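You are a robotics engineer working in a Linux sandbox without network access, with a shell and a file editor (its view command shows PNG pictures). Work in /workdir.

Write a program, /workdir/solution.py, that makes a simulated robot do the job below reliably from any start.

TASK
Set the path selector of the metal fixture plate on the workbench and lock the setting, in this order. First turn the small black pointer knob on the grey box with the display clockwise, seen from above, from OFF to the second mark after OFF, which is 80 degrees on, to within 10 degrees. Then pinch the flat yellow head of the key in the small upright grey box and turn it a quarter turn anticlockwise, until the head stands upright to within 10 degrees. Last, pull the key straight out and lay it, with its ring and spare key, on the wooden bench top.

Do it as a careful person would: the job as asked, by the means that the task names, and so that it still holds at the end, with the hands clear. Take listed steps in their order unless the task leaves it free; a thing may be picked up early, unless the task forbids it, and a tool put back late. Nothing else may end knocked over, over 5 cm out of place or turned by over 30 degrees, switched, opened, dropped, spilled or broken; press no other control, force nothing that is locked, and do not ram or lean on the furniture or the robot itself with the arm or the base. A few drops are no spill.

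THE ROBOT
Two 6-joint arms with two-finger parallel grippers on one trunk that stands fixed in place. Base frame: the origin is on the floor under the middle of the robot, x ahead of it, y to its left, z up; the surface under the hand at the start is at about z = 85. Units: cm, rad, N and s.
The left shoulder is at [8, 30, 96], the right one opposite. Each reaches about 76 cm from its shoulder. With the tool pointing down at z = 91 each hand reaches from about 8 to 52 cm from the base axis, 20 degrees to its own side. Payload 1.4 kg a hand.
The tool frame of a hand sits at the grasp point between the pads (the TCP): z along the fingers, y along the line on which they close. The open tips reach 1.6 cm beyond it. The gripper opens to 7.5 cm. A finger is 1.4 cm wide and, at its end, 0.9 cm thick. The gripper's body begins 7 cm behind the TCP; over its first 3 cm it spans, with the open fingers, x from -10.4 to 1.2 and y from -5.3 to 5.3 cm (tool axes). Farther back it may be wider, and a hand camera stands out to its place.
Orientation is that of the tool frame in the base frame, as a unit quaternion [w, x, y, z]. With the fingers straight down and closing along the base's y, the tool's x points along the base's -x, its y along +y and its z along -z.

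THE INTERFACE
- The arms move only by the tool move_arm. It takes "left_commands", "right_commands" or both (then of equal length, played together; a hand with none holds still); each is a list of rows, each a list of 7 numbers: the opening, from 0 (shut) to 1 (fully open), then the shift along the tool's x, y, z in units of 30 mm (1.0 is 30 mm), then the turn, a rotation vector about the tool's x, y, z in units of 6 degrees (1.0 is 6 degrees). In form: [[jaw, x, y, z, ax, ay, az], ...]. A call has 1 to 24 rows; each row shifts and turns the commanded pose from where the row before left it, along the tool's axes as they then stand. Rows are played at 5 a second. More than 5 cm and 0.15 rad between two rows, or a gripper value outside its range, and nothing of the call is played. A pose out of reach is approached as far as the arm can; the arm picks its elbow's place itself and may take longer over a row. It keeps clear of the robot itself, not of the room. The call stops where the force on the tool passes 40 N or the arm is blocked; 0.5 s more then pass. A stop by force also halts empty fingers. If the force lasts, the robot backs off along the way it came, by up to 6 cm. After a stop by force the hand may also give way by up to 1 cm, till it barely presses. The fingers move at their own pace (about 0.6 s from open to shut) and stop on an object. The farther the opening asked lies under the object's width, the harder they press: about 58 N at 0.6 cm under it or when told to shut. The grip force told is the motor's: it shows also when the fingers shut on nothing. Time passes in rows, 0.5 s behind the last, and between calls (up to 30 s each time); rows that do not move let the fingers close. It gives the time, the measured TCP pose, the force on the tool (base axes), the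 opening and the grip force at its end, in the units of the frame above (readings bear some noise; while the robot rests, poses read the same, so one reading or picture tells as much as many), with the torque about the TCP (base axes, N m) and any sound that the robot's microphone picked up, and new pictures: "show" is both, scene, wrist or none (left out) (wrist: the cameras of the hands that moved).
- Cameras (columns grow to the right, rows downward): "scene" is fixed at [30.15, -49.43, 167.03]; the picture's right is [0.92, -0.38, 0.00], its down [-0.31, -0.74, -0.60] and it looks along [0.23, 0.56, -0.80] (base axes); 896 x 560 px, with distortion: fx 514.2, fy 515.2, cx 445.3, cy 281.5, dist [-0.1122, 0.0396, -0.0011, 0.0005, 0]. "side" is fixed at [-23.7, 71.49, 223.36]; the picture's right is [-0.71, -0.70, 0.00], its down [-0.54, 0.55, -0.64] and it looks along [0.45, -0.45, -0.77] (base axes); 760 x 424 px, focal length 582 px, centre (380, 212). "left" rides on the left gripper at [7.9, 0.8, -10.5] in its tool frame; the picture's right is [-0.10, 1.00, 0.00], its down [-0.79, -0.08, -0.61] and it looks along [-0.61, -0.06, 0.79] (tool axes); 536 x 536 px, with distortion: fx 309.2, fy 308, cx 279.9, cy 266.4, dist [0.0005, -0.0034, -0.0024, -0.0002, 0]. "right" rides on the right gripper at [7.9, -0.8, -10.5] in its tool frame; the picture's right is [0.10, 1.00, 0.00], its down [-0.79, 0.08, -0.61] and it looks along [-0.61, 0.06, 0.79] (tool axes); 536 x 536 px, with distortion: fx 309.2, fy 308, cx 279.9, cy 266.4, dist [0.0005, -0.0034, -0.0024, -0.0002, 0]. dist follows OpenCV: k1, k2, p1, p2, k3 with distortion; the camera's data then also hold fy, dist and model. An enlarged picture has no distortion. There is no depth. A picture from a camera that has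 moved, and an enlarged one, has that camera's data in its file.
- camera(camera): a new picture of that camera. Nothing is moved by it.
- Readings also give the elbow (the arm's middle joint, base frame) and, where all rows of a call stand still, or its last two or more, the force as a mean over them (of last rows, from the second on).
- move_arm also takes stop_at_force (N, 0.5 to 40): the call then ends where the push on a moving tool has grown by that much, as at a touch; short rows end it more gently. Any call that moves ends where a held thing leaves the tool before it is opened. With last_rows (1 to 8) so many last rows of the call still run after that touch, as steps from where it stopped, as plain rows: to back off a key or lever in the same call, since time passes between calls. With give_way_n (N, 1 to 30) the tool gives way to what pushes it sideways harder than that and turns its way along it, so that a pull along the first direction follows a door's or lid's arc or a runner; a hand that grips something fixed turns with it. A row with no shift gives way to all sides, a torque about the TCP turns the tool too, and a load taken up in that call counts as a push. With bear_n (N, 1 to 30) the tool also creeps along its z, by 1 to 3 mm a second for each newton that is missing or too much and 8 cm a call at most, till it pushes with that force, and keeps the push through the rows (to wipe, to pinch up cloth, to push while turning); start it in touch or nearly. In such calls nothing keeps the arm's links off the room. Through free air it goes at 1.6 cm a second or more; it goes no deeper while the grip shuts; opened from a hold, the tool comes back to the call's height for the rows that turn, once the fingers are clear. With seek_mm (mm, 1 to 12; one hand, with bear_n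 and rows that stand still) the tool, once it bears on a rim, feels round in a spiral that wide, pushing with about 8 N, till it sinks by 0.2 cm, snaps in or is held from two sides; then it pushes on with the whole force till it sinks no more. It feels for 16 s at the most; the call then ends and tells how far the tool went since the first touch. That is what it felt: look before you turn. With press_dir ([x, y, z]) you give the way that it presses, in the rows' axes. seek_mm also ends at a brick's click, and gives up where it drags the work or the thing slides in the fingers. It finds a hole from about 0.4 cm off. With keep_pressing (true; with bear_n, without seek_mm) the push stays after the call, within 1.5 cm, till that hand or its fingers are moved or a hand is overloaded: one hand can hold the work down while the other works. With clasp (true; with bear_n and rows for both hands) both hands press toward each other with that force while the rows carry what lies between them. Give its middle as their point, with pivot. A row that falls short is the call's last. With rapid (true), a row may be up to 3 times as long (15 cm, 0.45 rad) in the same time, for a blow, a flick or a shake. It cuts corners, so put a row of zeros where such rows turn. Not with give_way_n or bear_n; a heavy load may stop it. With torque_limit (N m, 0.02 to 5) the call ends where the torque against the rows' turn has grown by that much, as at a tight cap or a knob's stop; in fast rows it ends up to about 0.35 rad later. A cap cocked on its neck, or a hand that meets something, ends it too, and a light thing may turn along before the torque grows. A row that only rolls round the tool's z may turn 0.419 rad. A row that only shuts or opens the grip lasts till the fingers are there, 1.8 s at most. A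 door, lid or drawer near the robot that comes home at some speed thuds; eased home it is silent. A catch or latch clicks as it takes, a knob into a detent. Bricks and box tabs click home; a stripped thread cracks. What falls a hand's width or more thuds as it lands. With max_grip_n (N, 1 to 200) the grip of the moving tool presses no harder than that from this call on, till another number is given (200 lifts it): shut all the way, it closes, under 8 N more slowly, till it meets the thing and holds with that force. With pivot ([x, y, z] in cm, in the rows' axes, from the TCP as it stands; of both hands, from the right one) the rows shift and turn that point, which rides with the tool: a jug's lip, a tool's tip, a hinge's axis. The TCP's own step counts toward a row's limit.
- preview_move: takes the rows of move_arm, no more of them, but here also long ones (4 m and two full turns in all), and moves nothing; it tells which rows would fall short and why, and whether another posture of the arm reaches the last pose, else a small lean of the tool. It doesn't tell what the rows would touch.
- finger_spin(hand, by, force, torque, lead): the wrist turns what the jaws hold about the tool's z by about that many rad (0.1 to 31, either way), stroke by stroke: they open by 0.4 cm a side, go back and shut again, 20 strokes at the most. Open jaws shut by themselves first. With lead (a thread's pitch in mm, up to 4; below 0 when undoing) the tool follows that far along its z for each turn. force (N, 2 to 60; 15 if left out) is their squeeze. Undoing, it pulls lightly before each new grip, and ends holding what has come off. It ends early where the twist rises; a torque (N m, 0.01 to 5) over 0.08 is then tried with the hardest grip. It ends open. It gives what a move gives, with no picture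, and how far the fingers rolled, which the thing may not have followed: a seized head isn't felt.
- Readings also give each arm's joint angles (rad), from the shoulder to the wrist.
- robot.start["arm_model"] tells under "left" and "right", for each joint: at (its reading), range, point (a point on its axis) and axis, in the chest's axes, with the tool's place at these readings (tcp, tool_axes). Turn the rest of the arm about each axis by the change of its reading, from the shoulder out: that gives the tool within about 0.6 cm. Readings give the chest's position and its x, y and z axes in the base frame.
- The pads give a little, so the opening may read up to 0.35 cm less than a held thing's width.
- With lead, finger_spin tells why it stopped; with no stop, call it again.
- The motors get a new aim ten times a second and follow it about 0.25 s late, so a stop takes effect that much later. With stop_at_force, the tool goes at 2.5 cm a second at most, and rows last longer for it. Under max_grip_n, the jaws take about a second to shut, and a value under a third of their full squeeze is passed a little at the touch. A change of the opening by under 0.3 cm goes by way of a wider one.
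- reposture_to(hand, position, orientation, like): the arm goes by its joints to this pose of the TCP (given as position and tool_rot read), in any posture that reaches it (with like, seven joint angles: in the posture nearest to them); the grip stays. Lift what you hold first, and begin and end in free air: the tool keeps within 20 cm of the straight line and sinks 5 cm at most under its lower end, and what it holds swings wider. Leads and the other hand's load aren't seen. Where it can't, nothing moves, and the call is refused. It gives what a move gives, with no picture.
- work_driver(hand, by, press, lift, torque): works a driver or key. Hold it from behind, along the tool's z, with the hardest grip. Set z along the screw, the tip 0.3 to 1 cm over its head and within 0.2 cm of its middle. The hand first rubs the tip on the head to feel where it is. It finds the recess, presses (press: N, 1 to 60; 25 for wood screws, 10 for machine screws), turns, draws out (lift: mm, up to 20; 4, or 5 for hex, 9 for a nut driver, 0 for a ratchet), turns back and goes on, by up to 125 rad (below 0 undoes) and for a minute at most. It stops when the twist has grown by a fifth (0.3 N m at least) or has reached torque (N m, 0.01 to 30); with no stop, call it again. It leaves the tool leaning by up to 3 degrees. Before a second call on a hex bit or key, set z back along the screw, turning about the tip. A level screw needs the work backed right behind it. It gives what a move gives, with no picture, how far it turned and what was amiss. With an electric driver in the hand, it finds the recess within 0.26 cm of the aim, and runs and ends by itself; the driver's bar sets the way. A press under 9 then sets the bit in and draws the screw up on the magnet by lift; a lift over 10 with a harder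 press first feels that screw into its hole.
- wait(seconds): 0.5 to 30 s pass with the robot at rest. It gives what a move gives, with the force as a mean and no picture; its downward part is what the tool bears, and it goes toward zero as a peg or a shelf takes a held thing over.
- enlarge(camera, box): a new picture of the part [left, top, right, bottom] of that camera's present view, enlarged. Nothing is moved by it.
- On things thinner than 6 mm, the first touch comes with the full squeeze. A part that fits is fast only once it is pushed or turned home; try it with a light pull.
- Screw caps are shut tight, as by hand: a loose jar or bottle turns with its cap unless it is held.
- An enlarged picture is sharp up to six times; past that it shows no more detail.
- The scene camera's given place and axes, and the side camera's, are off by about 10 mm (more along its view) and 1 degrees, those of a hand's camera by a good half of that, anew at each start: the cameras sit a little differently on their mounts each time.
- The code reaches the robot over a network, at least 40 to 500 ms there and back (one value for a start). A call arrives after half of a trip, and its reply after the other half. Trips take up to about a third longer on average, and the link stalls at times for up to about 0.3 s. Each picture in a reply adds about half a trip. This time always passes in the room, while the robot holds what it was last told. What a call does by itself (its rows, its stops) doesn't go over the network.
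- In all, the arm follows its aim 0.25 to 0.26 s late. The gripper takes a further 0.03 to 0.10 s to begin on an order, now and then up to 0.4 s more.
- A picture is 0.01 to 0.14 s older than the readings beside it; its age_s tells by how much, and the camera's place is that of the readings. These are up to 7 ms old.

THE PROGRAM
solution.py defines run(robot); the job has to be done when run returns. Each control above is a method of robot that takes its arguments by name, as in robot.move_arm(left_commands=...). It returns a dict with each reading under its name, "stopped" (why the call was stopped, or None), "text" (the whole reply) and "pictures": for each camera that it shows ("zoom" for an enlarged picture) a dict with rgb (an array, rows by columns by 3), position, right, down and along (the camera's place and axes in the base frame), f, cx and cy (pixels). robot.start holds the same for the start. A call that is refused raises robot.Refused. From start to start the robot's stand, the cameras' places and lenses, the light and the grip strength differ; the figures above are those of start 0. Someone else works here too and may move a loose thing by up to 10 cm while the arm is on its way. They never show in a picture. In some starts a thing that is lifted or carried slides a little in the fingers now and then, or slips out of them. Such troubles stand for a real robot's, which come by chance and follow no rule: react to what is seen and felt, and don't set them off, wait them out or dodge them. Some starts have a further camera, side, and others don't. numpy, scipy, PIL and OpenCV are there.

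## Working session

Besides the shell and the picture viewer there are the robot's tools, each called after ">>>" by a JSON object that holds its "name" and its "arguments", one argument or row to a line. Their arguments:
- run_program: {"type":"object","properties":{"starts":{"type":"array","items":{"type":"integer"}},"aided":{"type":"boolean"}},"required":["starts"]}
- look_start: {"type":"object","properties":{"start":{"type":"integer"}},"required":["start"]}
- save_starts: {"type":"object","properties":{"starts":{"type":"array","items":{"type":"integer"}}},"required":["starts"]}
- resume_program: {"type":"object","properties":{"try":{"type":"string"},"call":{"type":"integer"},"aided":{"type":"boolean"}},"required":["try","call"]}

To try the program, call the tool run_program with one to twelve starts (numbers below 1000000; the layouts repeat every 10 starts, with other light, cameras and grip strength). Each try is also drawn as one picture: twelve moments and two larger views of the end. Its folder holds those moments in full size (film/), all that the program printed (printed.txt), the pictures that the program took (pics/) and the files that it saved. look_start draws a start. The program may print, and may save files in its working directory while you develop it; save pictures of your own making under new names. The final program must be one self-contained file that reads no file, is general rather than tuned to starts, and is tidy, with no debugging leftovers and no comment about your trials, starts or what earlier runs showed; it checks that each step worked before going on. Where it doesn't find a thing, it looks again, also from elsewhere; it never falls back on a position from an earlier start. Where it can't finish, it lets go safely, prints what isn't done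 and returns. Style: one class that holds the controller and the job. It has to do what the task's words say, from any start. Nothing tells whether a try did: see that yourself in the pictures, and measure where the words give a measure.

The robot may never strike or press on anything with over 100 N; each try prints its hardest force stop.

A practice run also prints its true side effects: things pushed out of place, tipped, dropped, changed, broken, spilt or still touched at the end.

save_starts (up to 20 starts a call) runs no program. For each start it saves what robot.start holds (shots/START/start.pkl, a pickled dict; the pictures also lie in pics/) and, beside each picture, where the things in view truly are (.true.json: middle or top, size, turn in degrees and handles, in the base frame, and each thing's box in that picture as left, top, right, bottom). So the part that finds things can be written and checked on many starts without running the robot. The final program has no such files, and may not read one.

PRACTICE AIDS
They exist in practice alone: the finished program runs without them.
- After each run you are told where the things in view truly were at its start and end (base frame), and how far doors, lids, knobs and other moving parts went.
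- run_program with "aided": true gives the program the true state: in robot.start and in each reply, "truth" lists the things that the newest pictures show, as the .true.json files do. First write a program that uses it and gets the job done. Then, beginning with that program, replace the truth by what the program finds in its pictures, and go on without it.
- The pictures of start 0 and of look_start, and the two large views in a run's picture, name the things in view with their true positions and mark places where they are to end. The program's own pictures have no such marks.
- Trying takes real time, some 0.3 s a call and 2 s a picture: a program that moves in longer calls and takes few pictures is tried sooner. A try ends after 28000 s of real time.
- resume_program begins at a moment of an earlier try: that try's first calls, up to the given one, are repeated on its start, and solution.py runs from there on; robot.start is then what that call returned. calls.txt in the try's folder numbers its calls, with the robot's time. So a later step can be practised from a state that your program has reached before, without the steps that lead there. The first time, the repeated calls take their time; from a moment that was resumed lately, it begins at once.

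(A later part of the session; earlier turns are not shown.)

```bash
cd /workdir; cat dev/job.py
```

```text
class SelectorJob:
    """Sets the selector with the right hand, then turns, pulls and lays down the key with the left.

    Poses are planned in the fixture's frame. The motors' readings are off by more than the small
    parts allow, so each hand keeps its own link from readings to fixture and renews it by looking.
    A step that does not work raises RuntimeError."""

    def __init__(self, robot):
        self.robot = robot
        self.state = dict(robot.start)
        self.solids = fixture_solids()
        self.home = {hand: self.read(hand) for hand in HANDS}
        self.aim = dict(self.home)  # commanded pose, base frame
        self.opening = dict.fromkeys(HANDS, FULL_OPENING)
        self.mount = {}  # camera in the tool frame
        self.frame = {}  # fixture in the base frame, as that hand's readings have it
        self.skew = dict.fromkeys(HANDS, np.eye(4))  # true tool against the read one
        self.hold = None  # left tool in the frame of the pinched key
        self.to_do = ["set the selector", "turn the key", "pull the key out", "lay the key on the bench"]

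    # ---- Moving ----

    def call(self, control, **arguments):
        reply = getattr(self.robot, control)(**arguments)
        self.state.update(reply)
        return reply

    def read(self, hand):
        w, x, y, z = self.state[hand + "_tool_rot"]
        return pose_of(self.state[hand + "_position"], Rotation.from_quat([x, y, z, w]).as_matrix())

    def width(self, hand):
        return self.state[hand + "_gripper_width"]

    def where(self, hand):
        return inv(self.frame[hand]) @ self.read(hand) @ self.skew[hand]

    def as_read(self, hand, pose):
        return self.frame[hand] @ pose @ inv(self.skew[hand])

    def play(self, hand, aims, step=2.5, twist=6.0, rest=0, **options):
        """Commands straight moves through poses of the base frame, at most so many cm and degrees a row."""
        jaw = self.opening[hand] / FULL_OPENING
        rows = []
        for start, end in zip([self.aim[hand], *aims], aims):
            move, spin = gap(start, end)
            count = int(np.ceil(max(norm(move) / step, norm(spin) / twist, 1)))
            rows += [[jaw, *move @ turn(spin * k / count)[:3, :3] / count / 3, *spin / count / 6] for k in range(count)]
        rows += [[jaw, 0, 0, 0, 0, 0, 0]] * rest
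        for first in range(0, len(rows), 24):
            commands = {hand + "_commands": np.array(rows[first:first + 24]).tolist()}
            stopped = self.call("move_arm", **commands, **options)["stopped"]
            if stopped:
                self.aim[hand] = self.read(hand)
                raise RuntimeError(stopped)
        self.aim[hand] = [self.aim[hand], *aims][-1]

    def travel(self, hand, poses, **options):
        self.play(hand, [self.as_read(hand, pose) for pose in poses], **options)

    def step_to(self, hand, pose):
        """A short, exact move: each joint's aim leads its goal by what friction will hold it back."""
        model = self.robot.start["arm_model"][hand]
        joints = np.array(self.state[hand + "_joint angles"])
        chest = self.read(hand) @ inv(arm_pose(model, joints))
        goal, aim = (arm_joints(model, inv(chest) @ to, joints) for to in (self.as_read(hand, pose), self.aim[hand]))
        need, lead = goal - joints, aim - joints
        lead += (np.abs(need) > 0.003) * (JOINT_LAG * np.sign(need) - np.clip(lead, -JOINT_LAG, JOINT_LAG))
        self.play(hand, [chest @ arm_pose(model, goal + lead)], step=0.7, twist=4.0)

    def home_in(self, hand, pose, tolerance, parts=(), tries=8):
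        """Steps to a pose and corrects by eye; tells whether the hand came within the tolerance on each axis."""
        for _ in range(tries):
            self.step_to(hand, pose)
            self.must_see(hand, parts)
            if self.near(hand, pose, tolerance):
                return True
        return False

    def near(self, hand, pose, tolerance):
        return np.all(np.abs(self.where(hand) - pose)[:3, 3] < tolerance)

    def set_fingers(self, hand, opening, **options):
        self.opening[hand] = opening
        self.play(hand, [], rest=1, **options)
        self.play(hand, [], rest=3)

    def park(self, hand):
        self.opening[hand] = FULL_OPENING
        self.play(hand, [shift((0, 0, 12)) @ self.home[hand]])

    def let_go(self, hand):
        """Stops pressing, opens the fingers a little and draws the hand back and up."""
        with suppress(RuntimeError):
            self.play(hand, [self.read(hand)])
        self.set_fingers(hand, max(self.opening[hand], 2.2))
        back = self.aim[hand] @ shift((0, 0, -5))
        self.play(hand, [back, shift((0, 0, 5)) @ back], step=1.0)

    # ---- Seeing ----

    def picture(self, camera):
        return self.call("camera", camera=camera)["pictures"][camera]

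    def calibrate(self, hand):
        """Finds how the camera truly sits on the hand, from the fingertips in its picture."""
        picture = self.robot.start["pictures"][hand]
        told = inv(self.home[hand]) @ camera_pose(picture)
        for _ in range(3):
            fingers = finger_edges(self.width(hand))
            self.mount[hand], share = align(picture, told, fingers, (0.5, 0.35), (10, 8, 5, 3, 2, 1, 1))
            if share > 0.75:
                return
            self.play(hand, [shift((0, 0, 5)) @ self.aim[hand] @ turn((0, -8, 0))])
            picture = self.picture(hand)
        raise RuntimeError(f"the {hand} hand's camera does not show its fingertips")

    def fixture_in(self, picture):
        """The fixture's x, y and yaw in the base frame, or None if the picture does not show it."""
        for place in likely_places(picture):
            camera = inv(place) @ camera_pose(picture)
            samples = outline(self.solids, camera[:3, 3], picture["f"])
            camera, share = align(picture, camera, samples, (2, 2), (4, 3, 2, 1, 1))
            if share > GOOD_FIT:
                position, spin = gap(inv(camera_pose(picture)), inv(camera))
                return position[0], position[1], spin[2]
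        return None

    def find_fixture(self):
        """Finds the fixture to a few cm with the fixed cameras, else with an arm raised and its camera too."""
        fixed = [name for name in self.robot.start["pictures"] if name not in HANDS]
        found = [self.fixture_in(self.robot.start["pictures"][name]) for name in fixed]
        for hand, side in zip(HANDS, (1, -1)):
            if not any(found):
                self.park(hand)
                self.play(hand, [tool_pose((36, 24 * side, BENCH_HEIGHT + 18), -30 * side, 50)])
                found = [self.fixture_in(self.picture(name)) for name in (*fixed, hand)]
                self.park(hand)
        if not any(found):
            raise RuntimeError("no camera shows the fixture")
        x, y, yaw = np.mean([place for place in found if place], axis=0)
        self.frame = dict.fromkeys(HANDS, shift((x, y, BENCH_HEIGHT)) @ turn((0, 0, yaw)))

    def camera(self, hand):
        return self.where(hand) @ self.mount[hand]

    def fit_view(self, hand, picture, parts, sweep):
        """Fits the fixture's edges to a hand's picture, from views up to sweep degrees off the expected one."""
        def samples_from(camera):
            gripper = gripper_solids(camera @ inv(self.mount[hand]), self.width(hand))
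            return outline([*self.solids, *parts], camera[:3, 3], picture["f"], gripper)

        def best(starts, samples, searches):
            fits = (align(picture, start, samples, spread, blurs, expected) for start in starts for blurs in searches)
            return max(fits, key=lambda fit: fit[1])

        camera = expected = self.camera(hand)
        spread = (2, 4) if sweep else (0.4, 1.5)
        if sweep:
            starts = [expected @ turn((pan, tilt, 0)) for pan, tilt in product(range(-sweep, sweep + 1, 3), repeat=2)]
            camera, _ = best(starts, samples_from(expected)[::2], [(8, 5, 3, 2, 1)])
        return best([camera], samples_from(camera), [(6, 4, 3, 2, 1, 1), (3, 2, 1, 1)])

    def look(self, hand, parts=(), sweeps=(0, 6, 12)):
        """Renews the hand's link to the fixture from a new picture. Gives the picture, or None if nothing fits."""
        for sweep in sweeps:
            picture = self.picture(hand)
            camera, share = self.fit_view(hand, picture, parts, sweep)
            if share > GOOD_FIT:
                tool, read = camera @ inv(self.mount[hand]), self.read(hand)
                self.frame[hand] = shift(read[:3, 3] - carry(self.frame[hand], tool[:3, 3])) @ self.frame[hand]
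                self.skew[hand] = turn(gap(read, self.frame[hand] @ tool)[1])
                return picture
        return None

    def must_see(self, hand, parts=(), sweeps=(0, 6, 12)):
        if not self.look(hand, parts, sweeps):
            raise RuntimeError(f"the {hand} hand's camera lost sight of the fixture")

    def views(self, hand, poses):
        """Takes the open hand to one viewpoint after another and yields the pictures that show the fixture."""
        self.opening[hand] = FULL_OPENING
        for pose in poses:
            self.travel(hand, [pose])
            picture = self.look(hand, sweeps=(9, 15))
            if picture:
                yield picture

    def close_up(self, hand, picture, point, radius):
        """An enlarged picture of so many cm round a point of the fixture, and the camera's pose for it."""
        camera = self.camera(hand)
        middle = project(picture, camera, point)
        half = radius * picture["f"] / norm(point - camera[:3, 3])
        if within(picture, middle):
            box = np.clip(np.r_[middle - half, middle + half], 0, np.tile(picture["rgb"].shape[1::-1], 2))
            picture = self.call("enlarge", camera=hand, box=box.astype(int).tolist())["pictures"]["zoom"]
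        samples = outline(self.solids, camera[:3, 3], picture["f"])
        return picture, align(picture, camera, samples, (0.05, 0.3), (5, 3, 2))[0]

    def knob_heading(self):
        """Where the pointer points, measured with the right hand's camera."""
        headings = np.arange(-80.0, 81, 2)
        for picture in self.views("right", KNOB_VIEWS):
            zoom, camera = self.close_up("right", picture, carry(KNOB, (0, 0, 7)), 5.5)
            scores = [edge_score(zoom, camera, outline([knob_bar(h)], camera[:3, 3], zoom["f"])) for h in headings]
            if max(scores) > 0.4:
                return headings[np.argmax(scores)]
        raise RuntimeError("the knob cannot be made out")

    def key_in_lock(self, picture):
        """How far the key is turned and drawn out, from the left hand's picture; None if the lock looks empty."""
        zoom, camera = self.close_up("left", picture, KEYHOLE[:3, 3], 4.5)
        yellow = colour_maps(zoom["rgb"])[0] > 0.5
        states = list(product(np.arange(-9.0, 106, 3), np.arange(0, 1.9, 0.3)))
        overlaps = [overlap(zoom, camera, key_head(*state), yellow) for state in states]
        return states[np.argmax(overlaps)] if max(overlaps) > 0.4 else None

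    def find_key(self):
        """Gives the key's state in the lock or else the place of its loose head, and a free spot of wood."""
        points = np.moveaxis(np.mgrid[-26:3.5:0.2, -16:28:0.2, 0.3:3.6:0.3], 0, -1)
        votes = 0
        for picture in self.views("left", KEY_VIEWS):
            camera = self.camera("left")
            state = self.key_in_lock(picture)
            if state:
                return state, None, free_spot(picture, camera)
            yellow = cv2.GaussianBlur(colour_maps(picture["rgb"])[0], (0, 0), 3)
            votes = votes + sample(picture, camera, yellow, points)
            if votes.max() > 1.1:
                return None, points[votes > 0.9 * votes.max()].mean(axis=0), free_spot(picture, camera)
        raise RuntimeError("the key is nowhere to be seen")

    # ---- The selector ----

    def turn_knob(self, start):
        """Pinches the knob's bar, turns it from a heading to the wanted one and lets go."""
        def grip(heading, up=0.0, back=0.0):
            return KNOB @ turn((0, 0, heading)) @ tool_pose((-0.3 - back, 0, 8.25 + up), 0, 21)

        # The arm reaches only these headings with ease; the closing fingers turn the bar the rest of the way.
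        heading, bar = np.clip(start, -20, 50), [knob_bar(start)]
        self.opening["right"] = 3.2
        self.travel("right", [grip(heading, 7, 3)])
        self.must_see("right", bar, (6, 12))
        self.step_to("right", grip(heading, 4.5))
        self.must_see("right", bar)
        if not self.home_in("right", grip(heading, 2.5), (0.3, 0.3, 0.5), bar):
            raise RuntimeError("the hand did not settle over the knob")
        # Lower down, the box hides the view, so the readings guide the rest.
        self.step_to("right", grip(heading, 1.0))
        for _ in range(4):
            self.step_to("right", grip(heading))
            if self.near("right", grip(heading), 0.35):
                break
        self.set_fingers("right", 0, max_grip_n=20)
        if not 0.5 < self.width("right") < 1.4:
            raise RuntimeError("the fingers did not close on the knob's bar")
        self.travel("right", [grip(angle) for angle in arc(heading, KNOB_WANTED)])
        self.set_fingers("right", 2.6)
        self.travel("right", [grip(KNOB_WANTED, 3, 1), grip(KNOB_WANTED, 6, 5)], step=1.0)

    def set_selector(self):
        self.park("right")
        heading = self.knob_heading()
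        for tolerance in (6, 6, 8, 8):
            try:
                self.turn_knob(heading)
            except RuntimeError as trouble:
                print("Trouble at the knob:", trouble)
                self.let_go("right")
            heading = self.knob_heading()
            if abs(heading - KNOB_WANTED) <= tolerance:
                break
        else:
            raise RuntimeError(f"the knob stands {KNOB_OFF - heading:.0f} degrees from OFF")
        self.done("set the selector", f"{KNOB_OFF - heading:.0f} degrees from OFF")
        self.frame["left"] = self.frame["right"]
        self.park("right")

    # ---- The key ----

    def pinch_key(self, angle, out):
        """Slides the fingers over the head from its edge, which sweeps the ring aside, and shuts them."""
        def pinch(aside=0.0, back=0.0):
            tip = key_frame(angle, out + back) @ shift((0.05, -0.1 - aside, 0))
            return tip @ turn((90, 0, 0)) @ tool_pose((0, 0, 0), 0, 31) @ inv(shift(FINGER_CORNER))

        head = [key_head(angle, out)]
        self.opening["left"] = 1.9
        halfway = shift((0, 0, 2)) @ KEYHOLE @ turn(((angle - 90) / 2, 0, 0)) @ inv(KEYHOLE) @ pinch(4, 8)
        self.travel("left", [halfway, pinch(5, 5)])
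        self.must_see("left", head, (6, 12))
        for aside, back in ((5, 1), (3.6, 0)):
            self.step_to("left", pinch(aside, back))
            self.must_see("left", head)
        if not self.home_in("left", pinch(2.2), (0.25, 0.45, 0.45), head):
            raise RuntimeError("the hand did not settle beside the key")
        self.home_in("left", pinch(1.0), (0.25, 0.4, 0.4), head, tries=3)
        self.home_in("left", pinch(), (0.3, 0.35, 0.45), head, tries=3)
        self.set_fingers("left", 0, max_grip_n=200)
        self.must_see("left", head)
        if not (0.15 < self.width("left") < 0.5 and self.near("left", pinch(), 0.6)):
            raise RuntimeError("the fingers did not close flat on the key's head")
        self.hold = inv(key_frame(angle, out)) @ self.where("left")

    def held_key(self):
        """How far the pinched key is turned and drawn out."""
        if self.width("left") < 0.1:
            raise RuntimeError("the key slipped out of the fingers")
        move, spin = gap(KEYHOLE, self.where("left") @ inv(self.hold))
        return -spin[0], -move[0]

    def twist_key(self, wanted, tolerance):
        """Turns the key about the lock's axis, making up by eye for the play in the wrist. Gives its angle."""
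        (angle, out), lead = self.held_key(), 0.0
        for _ in range(3):
            with suppress(RuntimeError):
                self.travel("left", [key_frame(a, out) @ self.hold for a in arc(angle, wanted + lead)], torque_limit=0.8)
            self.must_see("left", [key_head(wanted, out)])
            angle, _ = self.held_key()
            if abs(wanted - angle) < tolerance:
                break
            lead = np.clip(lead + wanted - angle, -6, 6)
        return angle

    def turn_key(self):
        for stage in (20, 45, 70):
            if self.held_key()[0] < stage and self.twist_key(stage, 10) < stage - 10:
                raise RuntimeError("the key does not turn")
        # The key has play in the lock: a little past upright brings the lock to its stop.
        self.twist_key(98, 2.5)
        angle = self.twist_key(91, 3)
        if abs(angle - 90) > 6:
            raise RuntimeError(f"the key stands at {angle:.0f} degrees")
        self.done("turn the key", f"{angle:.0f} degrees")

    def pull_key(self):
        """Pulls along the lock's axis, a little harder each time till the key comes, then draws it clear."""
        angle, start = self.held_key()
        for _ in range(4):
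            self.step_to("left", key_frame(angle, start + 0.7) @ self.hold)
            self.look("left")
            if self.held_key()[1] > start + 0.5:
                break
        else:
            raise RuntimeError("the key does not come out with a light pull")
        for out in (2.8, 4.5):
            self.step_to("left", key_frame(angle, max(out, self.held_key()[1])) @ self.hold)
            self.look("left")
        if self.held_key()[1] < 2.5:
            raise RuntimeError("the key is still in the lock")
        self.done("pull the key out")

    def set_down(self, release):
        """Lowers the key on a slant, so that ring and spare key fold aside, and lets go at the release pose."""
        self.travel("left", [shift((0, 5.7, 5.7)) @ release], step=1.0, twist=4.0)
        for aside, up in ((4.2, 3.8), (2.2, 2.2), (0.7, 0.9), (0, 0)):
            self.look("left")
            if self.width("left") < 0.05:
                raise RuntimeError("the key slipped out of the fingers")
            self.step_to("left", shift((0, aside, up)) @ release)
        self.look("left")
        if self.where("left")[2, 3] > release[2, 3] + 0.4:
            self.step_to("left", release)
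        self.set_fingers("left", self.width("left") + 1.6)
        # Out over the head's upper edge: drawn straight back, a finger could tip the key over.
        self.step_to("left", self.where("left") @ shift((-2.6, 0, -1.5)))
        self.travel("left", [shift((-2, 0, 5)) @ self.where("left")])

    def pick_up_key(self, head, heading, spot):
        """Picks up a key that lies on or by the plate and sets it down on the free spot."""
        def tips(x, y, z):
            return tool_pose((x, y, z), heading, 50) @ inv(shift(FINGER_CORNER))

        floor = PLATE_TOP if head[0] > -0.5 and head[2] > PLATE_TOP else 0.0
        grasp = tips(head[0], head[1], floor + 0.4)
        self.opening["left"] = 4.5
        self.travel("left", [shift((-6, 0, 6)) @ grasp])
        self.must_see("left", sweeps=(6, 12))
        if not self.home_in("left", shift((-1, 0, 2.8)) @ grasp, 0.45):
            raise RuntimeError("the hand did not settle over the key")
        self.home_in("left", grasp, 0.3, tries=2)
        self.set_fingers("left", 0, max_grip_n=30)
        if self.width("left") < 0.05:
            raise RuntimeError("the fingers closed beside the key")
        self.travel("left", [shift((-2, 0, 2)) @ grasp, shift((-5, 0, 6)) @ grasp], step=1.0)
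        self.set_down(tips(*spot, 1.1))

    def remove_key(self):
        """Looks where the key is and goes on from there, until it is seen lying on the wood."""
        self.park("left")
        for heading in (-10, 10, -30, -10, 10, None):
            state, head, spot = self.find_key()
            if not state and head[0] < -5.5 and head[2] < 2.5:
                self.done("lay the key on the bench", f"{-head[0]:.0f} cm from the plate")
                return
            if heading is None:
                raise RuntimeError("the key did not get to the bench in five goes")
            try:
                if state:
                    self.pinch_key(*state)
                    self.turn_key()
                    self.pull_key()
                    # Blade tilted down and head leaning over, so that the ring can swing out to one side.
                    self.set_down(shift((*spot, 1.8)) @ turn((0, 20, 0)) @ turn((-55, 0, 0)) @ shift((0.9, 0, 0)) @ self.hold)
                else:
                    self.pick_up_key(head, heading, spot)
            except RuntimeError as trouble:
                print("Trouble with the key:", trouble)
                self.let_go("left")

    # ---- The whole job ----

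    def done(self, step, measure="ok"):
        print(f"{step}: {measure}")
        self.to_do = [other for other in self.to_do if other != step]

    def run(self):
        try:
            for hand in HANDS:
                self.calibrate(hand)
            self.find_fixture()
            self.set_selector()
            self.remove_key()
        except (RuntimeError, self.robot.Refused) as trouble:
            for hand in HANDS:
                with suppress(RuntimeError, self.robot.Refused):
                    self.let_go(hand)
            print(f"Gave up: {trouble}. Not done: {'; '.join(self.to_do)}.")


def run(robot):
    SelectorJob(robot).run()
```

```bash
cd /workdir; cat dev/dbg.py dev/mk.sh dev/model.py dev/pic.py dev/endv.py dev/show.py dev/toff.py; sh dev/mk.sh dbg.py; python -c "import solution"; ls runs
```

```text
import pickle
np.set_printoptions(precision=2,suppress=True,linewidth=190)
OUT=[]
def say(*a): OUT.append(' '.join(map(str,a)))
class Dbg(SelectorJob):
    def __init__(s,robot):
        s.log=[]; s.truth={t['name']:t for t in robot.start.get('truth') or []}; super().__init__(robot); s.goal=np.eye(4)
    def tr(s):
        t=s.truth
        return '' if not t else ' T%s %s'%([t[k]['now'] for k in ('path selector','fixture key switch','fixture key ring','plain spare fixture key') if k in t],t.get('fixture key',{}).get('centre'))
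    def call(s,c,**kw):
        r=super().call(c,**kw)
        for t in r.get('truth') or []: s.truth[t['name']]=t
        s.log.append((c,kw,dict(r),dict(s.aim)))
        if c=='move_arm':
            ex=[l[:150] for l in r['text'].split('\n') if not l.startswith(('left','right','time_s','chest','truth'))]
            if ex: say('   >>',len(s.log),ex)
        return r
    def fit_view(s,h,P,parts,sweep):
        T=s.where(h); c,q=super().fit_view(h,P,parts,sweep); T2=c@inv(s.mount[h]); L=s.state; g=s.goal
        smp=outline([*s.solids,*parts],c[:3,3],P['f'],gripper_solids(T2,s.width(h)))
        s.log[-1][2].update(cam=c,smp=smp,exp=T@s.mount[h],mount=s.mount[h],q=q,sweep=sweep)
        say('%3d %s sw%-2d q%.2f'%(len(s.log),h[0],sweep,q),'at',T2[:3,3],'d',T2[:3,3]-T[:3,3],gap(T,T2)[1].round(0),'err',T2[:3,3]-g[:3,3],gap(g,T2)[1].round(0),'F',np.round(L[h+'_ft_force']).astype(int),'w',s.width(h),s.tr())
        return c,q
    def as_read(s,h,p): s.goal=p; return super().as_read(h,p)
    def set_fingers(s,h,o,**k):
        super().set_fingers(h,o,**k); say('%3d fingers'%len(s.log),h,'%.1f'%o,'->',s.width(h),s.state[h+'_gripper_force'],'at',s.where(h)[:3,3],s.tr())
    def knob_heading(s):
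        h=super().knob_heading(); say('KNOB',h,s.tr()); return h
    def twist_key(s,w,t):
        r=super().twist_key(w,t); say('KEY',w,'%.1f'%r); return r
    def find_key(s):
        r=super().find_key(); say('FIND',*r,s.tr()); return r
def run(robot):
    j=Dbg(robot)
    try: j.run()
    finally: pickle.dump(j.log,open('log.pkl','wb')); open('trace.txt','w').write('\n'.join(OUT)+'\n')
cd /workdir/dev; cat vis.py fix.py find.py job.py "$@" > ../solution.py; python3 -m py_compile ../solution.py; rm -rf ../__pycache__
from vis import *
M0=dict(px0=0.05,px1=26.9,py=21.9,pz=1.6,kx0=3.1,kx1=6.7,ky=3.15,kz=12.1,kf=0.25,br=1.4,br2=1.2,bx2=2.1,bx=1.5,
 dx0=3.05,dx1=23.9,dy0=-20.95,dy1=-10.05,dz=6.1,df=0.35,ex0=13.09,ex1=17.13,ey0=-20.13,ey1=-10.88,ez=6.35,sb=0.52,sby=.33,
 cr=1.48,cr2=1.4,cz=6.87,cyr=1.09,sr=1.38,sr2=1.33,sz=6.72,pr=0.89,colr=1.8,colr2=1.65,c0=1.0,c1=2.9,capr=1.39,cap=0.48,fr=1.58,fz=2.11,
 lx=2.9,lw=0.8,ll=1.5,l3y=2.42,kb=1.6,kbw=0.45,kbf=.15,kbz=8.0,kzc=9.1,hr=1.05,hx0=-1.4,hz=0.2)
POSTS=[(6.5,16,7.5),(20.5,15,17.5),(10.5,6,11.5),(22,2,22.5),(5.5,-4,6.5),(17.5,-6,14.5)]
def solids(m,hd=60):
    g=type('g',(),m)
    S=[block((g.px0,g.px1),(-g.py,g.py),(0,g.pz)),block((g.kx0,g.kx1),(6-g.ky,6+g.ky),(g.pz,g.kz),fillet=g.kf),
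       drum((0,0),[(g.bx,g.br2),(g.bx2,g.br),(g.kx0,g.br)],DARK,shift((0,6,g.kzc))@turn((0,90,0))),
       block((g.dx0,g.dx1),(g.dy0,g.dy1),(g.pz,g.dz),fillet=g.df),block((g.ex0,g.ex1),(g.ey0,g.ey1),(g.dz,g.ez),DARK),
       block((g.ex0+g.sb,g.ex1-g.sb),(g.ey0+g.sby,g.ey1-g.sby),(g.ez,g.ez+.01),LIGHT),
       drum((6,-18.8),[(g.dz,g.cr),(g.cz,g.cr2)],DARK),drum((6,-18.8),[(g.cz,g.cyr),(7,g.cyr)],LIGHT),drum((7.5,-13.5),[(g.dz,g.sr),(g.sz,g.sr2)],DARK),
       block((-g.kb,g.kb),(-g.kbw,g.kbw),(g.sz,g.kbz),DARK,shift((7.5,-13.5,0))@turn((0,0,hd)),g.kbf),
       solid([(x,y*s,z) for x,y in[(g.hx0,.6),(-.9,g.hr),(.28,g.hr),(.72,.4)] for s in(1,-1) for z in(-g.hz,g.hz)],PLAIN,shift((0,6,g.kzc)))]
    for x,y,z in POSTS:
        S+=[drum((x,y),[(g.fz,g.pr),(z-g.c1,g.pr)]),drum((x,y),[(z-g.c1,g.colr),(z-g.c0-.2,g.colr),(z-g.c0,g.colr2)],DARK),drum((x,y),[(z-g.cap,g.capr),(z,g.capr)]),drum((x,y),[(g.pz,g.fr),(g.fz,g.fr)]),
            block((-g.lw,g.lw),(-g.ll,g.ll),(g.pz,g.pz+.01),LIGHT,shift((10.5,g.l3y,0) if z==11.5 else (x-g.lx,y,0)))]
    return S
def draw(P,cam,smp,k=1,col=(255,0,0),im=None):
    if im is None:
        im=cv2.resize(P['rgb'],None,fx=k,fy=k,interpolation=cv2.INTER_CUBIC); im=(255*(im/255.)**0.75).astype(np.uint8)
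    for u in project(P,cam,smp[:,:3]):
        if within(P,u,0): cv2.circle(im,(int(((u[0]+.5)*k-.5)*16),int(((u[1]+.5)*k-.5)*16)),14,col,-1,cv2.LINE_AA,4)
    return im
def origin(s): return np.array([[63,5,85],[58,0,85],[58,5,85]][[0,1,2,0,1,2,0,1,2,0][s%10]],float)
import sys,pickle
from model import *
# pic.py RUN cols size call-numbers...   (suffix m = draw the model)
L=pickle.load(open(f'../runs/{sys.argv[1]}/log.pkl','rb')); cols=int(sys.argv[2]); H=int(sys.argv[3]); ims=[]
for a in sys.argv[4:]:
    n,kw,r,_=L[int(a.rstrip('m'))-1]; P=list(r['pictures'].values())[0]
    im=draw(P,r['cam'],r['smp']) if a.endswith('m') else P['rgb']
    ims.append(cv2.putText(cv2.resize(im,(H,H),interpolation=cv2.INTER_AREA),a,(5,20),0,.7,(255,255,0),2))
while len(ims)%cols: ims.append(ims[0]*0)
cv2.imwrite('/tmp/m.png',np.vstack([np.hstack(ims[i:i+cols]) for i in range(0,len(ims),cols)])[...,::-1])
import sys,pickle
from model import *
ims=[]
for run in sys.argv[2:]:
    L=pickle.load(open(f'../runs/{run}/log.pkl','rb')); R=[r for n,kw,r,_ in L if 'cam' in r and kw['camera']=='left']
    for r,p in((R[-2],(-10,4,1.5)),(R[-1],(-10,4,1))):
        P=r['pictures']['left']; u=project(P,r['cam'],p); h=P['f']*5/np.linalg.norm(p-r['cam'][:3,3])
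        im=cv2.getRectSubPix(P['rgb'],(int(2*h),int(2*h)),tuple(map(float,u)))[::-1,::-1]
        ims.append(cv2.putText(cv2.resize(im,(380,380),interpolation=cv2.INTER_CUBIC),run,(5,20),0,.6,(255,255,0),2))
cols=int(sys.argv[1])
while len(ims)%cols: ims.append(ims[0]*0)
cv2.imwrite('/tmp/m.png',np.vstack([np.hstack(ims[i:i+cols]) for i in range(0,len(ims),cols)])[...,::-1])
import sys,pickle
from model import *
L=pickle.load(open(f'../runs/{sys.argv[1]}/log.pkl','rb')); cols=int(sys.argv[2]); H=int(sys.argv[3]); ims=[]
for n,kw,r,a in L:
    if 'cam' in r: ims.append(draw(r['pictures'][kw['camera']],r['cam'],r['smp'])[:H])
if len(sys.argv)>4: ims=[ims[int(i)] for i in sys.argv[4:]]
while len(ims)%cols: ims.append(ims[0]*0)
cv2.imwrite('/tmp/m.png',np.vstack([np.hstack(ims[i:i+cols]) for i in range(0,len(ims),cols)])[...,::-1])
import sys,pickle,time,glob
exec(open('../solution.py').read())
J=SelectorJob.__new__(SelectorJob); J.solids=fixture_solids()
for run in sorted(glob.glob('../runs/009*')):
    L=pickle.load(open(run+'/log.pkl','rb')); R=[r for n,kw,r,_ in L if 'cam' in r and kw['camera']=='left']
    for r in(R[0],R[-1]):
        P=r['pictures']['left']; print(run,free_spot(P,r['cam']),end=' ')
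        t=time.time(); print(np.array(J.fixture_in(P)),'%.1f'%(time.time()-t))
002_start10
002_start14
003_start0
004_start14
004_start18
004_start3
005_start3
006_start13
007_start13
008_start3
009_start1
009_start2
009_start6
009_start7
010_start3
010_start7
```

>>> {"name": "run_program", "arguments": {
  "starts": [0,4]
}}

```text
start 0: the program ran to its end; ended at 158 s after 83 calls; force stops 0; side effects: none; picture: runs/011_start0/film.png
truly, at the start (base frame, cm): path selector middle [70.5, -8.5, 91.9], turned to 0.0 degrees (shut 0.0, open 120.0); fixture key switch middle [65.1, 11.0, 94.1], turned to 90.0 degrees (shut 0.0, open 90.0); plain spare fixture key middle [62.1, 11.1, 90.9], turned to 0.0 degrees (shut 0.0, open 80.0); fixture key ring middle [62.1, 11.0, 93.0], turned to 88.7 degrees (shut 0.0, open 360.0); fixture key middle [63.7, 11.0, 94.1], turned -3.0 degrees; left bench drawer middle [56.3, 11.7, 70.3], slid to 0.0 (shut 0.0, open 40.0); pointer stand middle [70.0, 35.0, 88.0], turned -90.0 degrees; teach pointer middle [70.0, 34.7, 92.6], turned -90.0 degrees; touch pad one middle [69.5, 21.0, 92.1], slid to -0.0 (shut 0.0, open 0.5); parts pallet middle [72.5, -35.0, 86.5], turned -90.0 degrees; path clear button middle [69.0, -13.8, 91.6], slid to -0.0 (shut 0.0, open 0.4); right bench drawer middle [56.3, -57.8, 70.3], slid to 0.0 (shut 0.0, open 40.0); touch pad three middle [73.5, 11.0, 96.1], slid to -0.0 (shut 0.0, open 0.5); touch pad five middle [68.5, 1.0, 91.1], slid to -0.0 (shut 0.0, open 0.5)
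truly, at the end (base frame, cm): path selector middle [70.5, -8.5, 91.9], turned to 78.7 degrees (shut 0.0, open 120.0); fixture key switch middle [65.1, 11.0, 94.1], turned to 0.5 degrees (shut 0.0, open 90.0); plain spare fixture key middle [51.2, 11.0, 86.1], turned to -49.7 degrees (shut 0.0, open 80.0); fixture key ring middle [52.1, 9.2, 86.1], turned to -45.2 degrees (shut 0.0, open 360.0); fixture key middle [53.7, 8.1, 85.8], turned -102.0 degrees; touch pad one middle [69.5, 21.0, 92.1], slid to -0.0 (shut 0.0, open 0.5); teach pointer middle [70.0, 34.7, 92.6], turned -90.0 degrees; pointer stand middle [70.0, 35.0, 88.0], turned -90.0 degrees; touch pad three middle [73.5, 11.0, 96.1], slid to -0.0 (shut 0.0, open 0.5); left bench drawer middle [56.3, 11.7, 70.3], slid to 0.0 (shut 0.0, open 40.0); touch pad five middle [68.5, 1.0, 91.1], slid to -0.0 (shut 0.0, open 0.5); path clear button middle [69.0, -13.8, 91.6], slid to -0.0 (shut 0.0, open 0.4); parts pallet middle [72.5, -35.0, 86.5], turned -90.0 degrees; touch pad two middle [83.5, 20.0, 102.1], slid to -0.0 (shut 0.0, open 0.5); touch pad six middle [80.5, -1.0, 99.1], slid to -0.0 (shut 0.0, open 0.5); right bench drawer middle [56.3, -57.8, 70.3], slid to 0.0 (shut 0.0, open 40.0)
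truly, parts that move: path selector turns from 0 (shut) to 120 (open) degrees: 0 at the start, 0 to 78.7 on the way, 78.7 at the end; fixture key switch turns from 0 (shut) to 90 (open) degrees: 90 at the start, 0.5 to 90 on the way, 0.5 at the end; plain spare fixture key turns from 0 (shut) to 80 (open) degrees: 0 at the start, -58.1 to 11.9 on the way, -49.7 at the end; fixture key ring turns from 0 (shut) to 360 (open) degrees: 88.7 at the start, -45.2 to 88.7 on the way, -45.2 at the end; left bench drawer slides from 0 (shut) to 400 (open) mm: 0 at the start, 0 to 0 on the way, 0 at the end; touch pad one slides from 0 (shut) to 5 (open) mm: -0 at the start, -0 to -0 on the way, -0 at the end; path clear button slides from 0 (shut) to 4 (open) mm: -0 at the start, -0 to -0 on the way, -0 at the end; right bench drawer slides from 0 (shut) to 400 (open) mm: 0 at the start, 0 to 0 on the way, 0 at the end
set the selector: 80 degrees from OFF
turn the key: 92 degrees
pull the key out: ok
lay the key on the bench: 11 cm from the plate

start 4: the program ran to its end; ended at 152 s after 81 calls; force stops 0; side effects: none; picture: runs/011_start4/film.png
truly, at the start (base frame, cm): path selector middle [65.5, -13.5, 91.9], turned to 0.0 degrees (shut 0.0, open 120.0); fixture key switch middle [60.1, 6.0, 94.1], turned to 90.0 degrees (shut 0.0, open 90.0); pointer stand middle [65.0, 30.0, 88.0], turned -90.0 degrees; teach pointer middle [65.0, 29.7, 92.6], turned -90.0 degrees; path clear button middle [64.0, -18.8, 91.6], slid to -0.0 (shut 0.0, open 0.4); touch pad one middle [64.5, 16.0, 92.1], slid to -0.0 (shut 0.0, open 0.5); parts pallet middle [67.5, -40.0, 86.5], turned -90.0 degrees; plain spare fixture key middle [57.1, 6.1, 90.9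], turned to 0.0 degrees (shut 0.0, open 80.0); fixture key middle [58.7, 6.0, 94.1], turned -3.0 degrees; left bench drawer middle [51.3, 6.7, 70.3], slid to 0.0 (shut 0.0, open 40.0); touch pad five middle [63.5, -4.0, 91.1], slid to -0.0 (shut 0.0, open 0.5); touch pad three middle [68.5, 6.0, 96.1], slid to -0.0 (shut 0.0, open 0.5); right bench drawer middle [51.3, -62.8, 70.3], slid to 0.0 (shut 0.0, open 40.0); sponge middle [79.0, 40.0, 86.6]; dull sleeve middle [83.0, -32.0, 88.1], turned -90.0 degrees; touch pad two middle [78.5, 15.0, 102.1], slid to -0.0 (shut 0.0, open 0.5)
truly, at the end (base frame, cm): path selector middle [65.5, -13.5, 91.9], turned to 78.3 degrees (shut 0.0, open 120.0); fixture key switch middle [60.1, 6.0, 94.1], turned to 0.7 degrees (shut 0.0, open 90.0); plain spare fixture key middle [46.1, 5.6, 86.0], turned to -36.8 degrees (shut 0.0, open 80.0); fixture key ring middle [47.0, 3.8, 86.1], turned to -43.3 degrees (shut 0.0, open 360.0); fixture key middle [48.7, 2.9, 85.8], turned -97.0 degrees; touch pad one middle [64.5, 16.0, 92.1], slid to -0.0 (shut 0.0, open 0.5); teach pointer middle [65.0, 29.7, 92.6], turned -90.0 degrees; path clear button middle [64.0, -18.8, 91.6], slid to -0.0 (shut 0.0, open 0.4); pointer stand middle [65.0, 30.0, 88.0], turned -90.0 degrees; touch pad three middle [68.5, 6.0, 96.1], slid to -0.0 (shut 0.0, open 0.5); parts pallet middle [67.5, -40.0, 86.5], turned -90.0 degrees; left bench drawer middle [51.3, 6.7, 70.3], slid to 0.0 (shut 0.0, open 40.0); touch pad five middle [63.5, -4.0, 91.1], slid to -0.0 (shut 0.0, open 0.5); touch pad two middle [78.5, 15.0, 102.1], slid to -0.0 (shut 0.0, open 0.5); touch pad six middle [75.5, -6.0, 99.1], slid to -0.0 (shut 0.0, open 0.5); touch pad four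 middle [80.0, 2.0, 107.1], slid to -0.0 (shut 0.0, open 0.5)
truly, parts that move: path selector turns from 0 (shut) to 120 (open) degrees: 0 at the start, 0 to 78.5 on the way, 78.3 at the end; fixture key switch turns from 0 (shut) to 90 (open) degrees: 90 at the start, 0.7 to 90 on the way, 0.7 at the end; path clear button slides from 0 (shut) to 4 (open) mm: -0 at the start, -0 to -0 on the way, -0 at the end; touch pad one slides from 0 (shut) to 5 (open) mm: -0 at the start, -0 to -0 on the way, -0 at the end; plain spare fixture key turns from 0 (shut) to 80 (open) degrees: 0 at the start, -60.6 to 15.5 on the way, -36.8 at the end; left bench drawer slides from 0 (shut) to 400 (open) mm: 0 at the start, 0 to 0 on the way, 0 at the end; touch pad five slides from 0 (shut) to 5 (open) mm: -0 at the start, -0 to -0 on the way, -0 at the end; touch pad three slides from 0 (shut) to 5 (open) mm: -0 at the start, -0 to -0 on the way, -0 at the end
set the selector: 80 degrees from OFF
turn the key: 92 degrees
pull the key out: ok
lay the key on the bench: 11 cm from the plate
```

```bash
cd /workdir; cat runs/011_start0/trace.txt | cut -c1-200; ls runs/010_start3 runs/010_start7; cat runs/010_start7/printed.txt | tail -5
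```

```text
  3 r sw9  q0.78 at [ -5.71 -19.32  16.89] d [-1.17 -0.84 -0.28] [ 0.  1. -3.] err [-1.62 -1.14 -0.11] [ 1.  1. -3.] F [-7 -2 -4] w 7.52 
KNOB 60.0 
  6 r sw6  q0.85 at [  5.2  -15.58  15.5 ] d [ 0.2   0.3  -0.14] [-0. -0.  1.] err [-0.18  0.45  0.25] [-0. -0.  1.] F [-12  -1  -2] w 3.16 
  8 r sw0  q0.79 at [  7.68 -14.07  12.92] d [ 0.15 -0.39 -0.1 ] [0. 0. 0.] err [ 0.37 -0.34  0.17] [ 0. -0. -0.] F [5 1 1] w 3.16 
 10 r sw0  q0.72 at [  7.13 -13.64   9.88] d [-0.03  0.03 -0.11] [ 0.  0. -0.] err [-0.18  0.09 -0.87] [-0.  1.  0.] F [12  2  0] w 3.16 
 12 r sw0  q0.69 at [  7.38 -13.59  11.09] d [ 0.01  0.1  -0.  ] [-0.  0.  0.] err [0.07 0.14 0.34] [ 0. -0. -0.] F [12  2  0] w 3.16 
 16 fingers right 0.0 -> 0.9 17.3 at [  7.29 -13.74   7.92] 
   >> 17 ['heard: click, click']
 19 fingers right 2.6 -> 2.59 0.0 at [  7.27 -13.31   8.1 ] 
 22 r sw9  q0.83 at [ -4.43 -17.83  17.84] d [-0.36  0.18  0.27] [ 0. -0. -1.] err [-0.34  0.36  0.84] [ 1. -1. -1.] F [0 1 1] w 7.47 
KNOB -20.0 
 27 l sw9  q0.83 at [-20.14   8.13  14.07] d [-0.21  0.1   0.18] [ 2.  1. -1.] err [-0.14  0.13  0.07] [ 2.  2. -1.] F [ 7 -3  3] w 7.5 
FIND (np.float64(0.0), np.float64(0.0)) None (-11, 3) 
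 30 l sw6  q0.87 at [-4.82  0.06  9.41] d [ 1.07  0.35 -0.13] [-2. -3.  2.] err [1.16 0.55 0.28] [-2. -3.  2.] F [-4  6  2] w 1.91 
 32 l sw0  q0.85 at [-2.14 -0.61  9.13] d [-0.04 -0.19 -0.03] [ 0. -0. -0.] err [-0.16 -0.12 -0.  ] [-0. -0. -0.] F [-10   9   4] w 1.91 
 34 l sw0  q0.83 at [-0.89  0.92  8.58] d [-0.01  0.03 -0.21] [0. 0. 0.] err [ 0.09  0.01 -0.55] [1. 0. 0.] F [-3  3 -2] w 1.91 
 36 l sw0  q0.86 at [-0.99  2.28  9.14] d [-0.03  0.01  0.06] [-0.  0. -0.] err [-0.01 -0.03  0.01] [ 0. -0.  0.] F [ 6 -4 -2] w 1.91 
 38 l sw0  q0.84 at [-1.1   3.57  8.98] d [-0.02 -0.04 -0.  ] [ 0.  0. -0.] err [-0.12  0.06 -0.15] [0. 0. 0.] F [ 5 -5 -2] w 1.91 
 40 l sw0  q0.83 at [-1.    4.49  8.7 ] d [ 0.03 -0.01  0.  ] [0. 0. 0.] err [-0.02 -0.02 -0.43] [-0.  0.  0.] F [ 5 -5 -3] w 1.91 
 42 fingers left 0.0 -> 0.29 57.8 at [-0.99  4.5   9.08] 
 43 l sw0  q0.83 at [-1.    4.47  9.14] d [-0.01 -0.02  0.06] [-0. -0. -0.] err [-0.02 -0.04  0.01] [-0. -0. -0.] F [ 4 -4  0] w 0.29 
 45 l sw0  q0.85 at [-1.    4.56  9.69] d [-0.1   0.12 -0.19] [ 1.  1. -0.] err [ 0.   -0.01  0.03] [ 1.  0. -0.] F [-1  1  0] w 0.29 
KEY 20 20.7
 47 l sw0  q0.84 at [-1.02  4.89 10.23] d [-0.29  0.   -0.05] [ 1.  1. -0.] err [-0.02 -0.04  0.02] [-0.  0. -0.] F [ 7 -4  0] w 0.29 
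KEY 45 45.0
 49 l sw0  q0.82 at [-1.02  5.42 10.6 ] d [-0.22  0.02  0.05] [-0.  1. -0.] err [ 0.01 -0.07  0.03] [-1.  1.  0.] F [10 -5  1] w 0.29 
KEY 70 69.3
   >> 50 ['heard: click']
 51 l sw0  q0.80 at [-1.03  6.15 10.7 ] d [-0.27 -0.11  0.18] [-0.  1. -0.] err [ 0.01 -0.08  0.06] [-1.  1.  0.] F [ 5 -2  1] w 0.29 
KEY 98 97.2
 53 l sw0  q0.79 at [-1.05  6.08 10.67] d [0.09 0.13 0.03] [ 0. -0. -0.] err [-0.    0.04  0.01] [ 1. -0. -1.] F [-4  3 -2] w 0.29 
KEY 91 92.4
 55 l sw0  q0.81 at [-1.09  6.04 10.63] d [ 0.05  0.06 -0.13] [-0. -0.  0.] err [ 0.65 -0.03 -0.03] [ 0. -1. -0.] F [15 -5 -1] w 0.29 
 57 l sw0  q0.81 at [-1.27  6.03 10.68] d [ 0.04 -0.03  0.01] [-0.  0. -0.] err [ 0.48 -0.05  0.02] [-0. -1. -1.] F [16 -5 -2] w 0.29 
 59 l sw0  q0.80 at [-1.97  6.04 10.73] d [-0.05  0.02  0.02] [ 0.  0. -0.] err [-0.23 -0.04  0.07] [ 0.  0. -0.] F [ 9 -3 -1] w 0.29 
   >> 60 ['heard: pop']
 61 l sw0  q0.81 at [-4.56  6.2  10.63] d [-0.04 -0.06  0.03] [ 0. -0.  0.] err [-0.76  0.12 -0.02] [-1.  1.  1.] F [ 6 -2 -1] w 0.29 
 63 l sw0  q0.80 at [-5.45  6.08 10.81] d [-0.04 -0.01 -0.  ] [0. 0. 0.] err [0.06 0.   0.16] [ 0. -0. -0.] F [ 9 -4  0] w 0.29 
 65 l sw0  q0.90 at [-10.7    7.81   8.78] d [-0.03 -0.06 -0.03] [ 0. -1. -0.] err [-0.04 -0.02  0.06] [ 1. -1. -1.] F [-4  3 -2] w 0.29 
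 67 l sw0  q0.87 at [-10.22   6.35   7.25] d [ 0.07  0.08 -0.06] [-0.  0.  0.] err [0.45 0.02 0.44] [-1. -0. -0.] F [0 0 2] w 0.29 
 69 l sw0  q0.84 at [-10.77   4.4    4.8 ] d [-0.   -0.03 -0.  ] [ 0. -0.  0.] err [-0.1   0.07 -0.42] [0. 1. 1.] F [-8  8  0] w 0.29 
 71 l sw0  q0.85 at [-10.7    2.85   3.6 ] d [-0.03  0.07 -0.09] [-0.  0. -0.] err [-0.04  0.01 -0.32] [ 0.  1. -0.] F [-8  7 -1] w 0.29 
 73 l sw0  q0.80 at [-10.54   2.01   2.84] d [ 0.12  0.04 -0.01] [-0.  0. -0.] err [ 0.13 -0.12 -0.17] [-0.  0. -0.] F [-4  5  0] w 0.29 
 75 fingers left 1.9 -> 1.9 0.1 at [-10.51   2.05   2.87] 
 79 l sw9  q0.89 at [-20.13   7.25  14.29] d [-0.32 -0.38  0.46] [-0.  0. -0.] err [-0.13 -0.75  0.29] [-0.  1. -0.] F [ 6 -5  3] w 7.49 
 82 l sw9  q0.83 at [-18.17  18.83  14.58] d [-0.11 -0.09  0.5 ] [ 1. -2. -0.] err [-0.17 -0.17  0.58] [ 0. -1. -1.] F [-4  0 -4] w 7.49 
FIND None [-10.83   3.16   1.56] (-11, 7) 
runs/010_start3:
calls.txt
film
film.png
pics
printed.txt
solution.py

runs/010_start7:
calls.txt
film
film.png
pics
printed.txt
solution.py
   lead ['4+-2', '15+-4', '4+-8', '4+-27', '6+-5', '-7+-22']
left 0.4 rms [0.09 0.08 0.33] max [0.21 0.16 0.59]
   lead ['4+-2', '16+-7', '8+-6', '-2+-21', '4+-4', '0+-15']
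left 0.15 rms [0.09 0.07 0.34] max [0.16 0.17 0.6 ]
   lead ['5+-2', '13+-11', '8+-5', '0+-26', '4+-4', '-1+-23']
```

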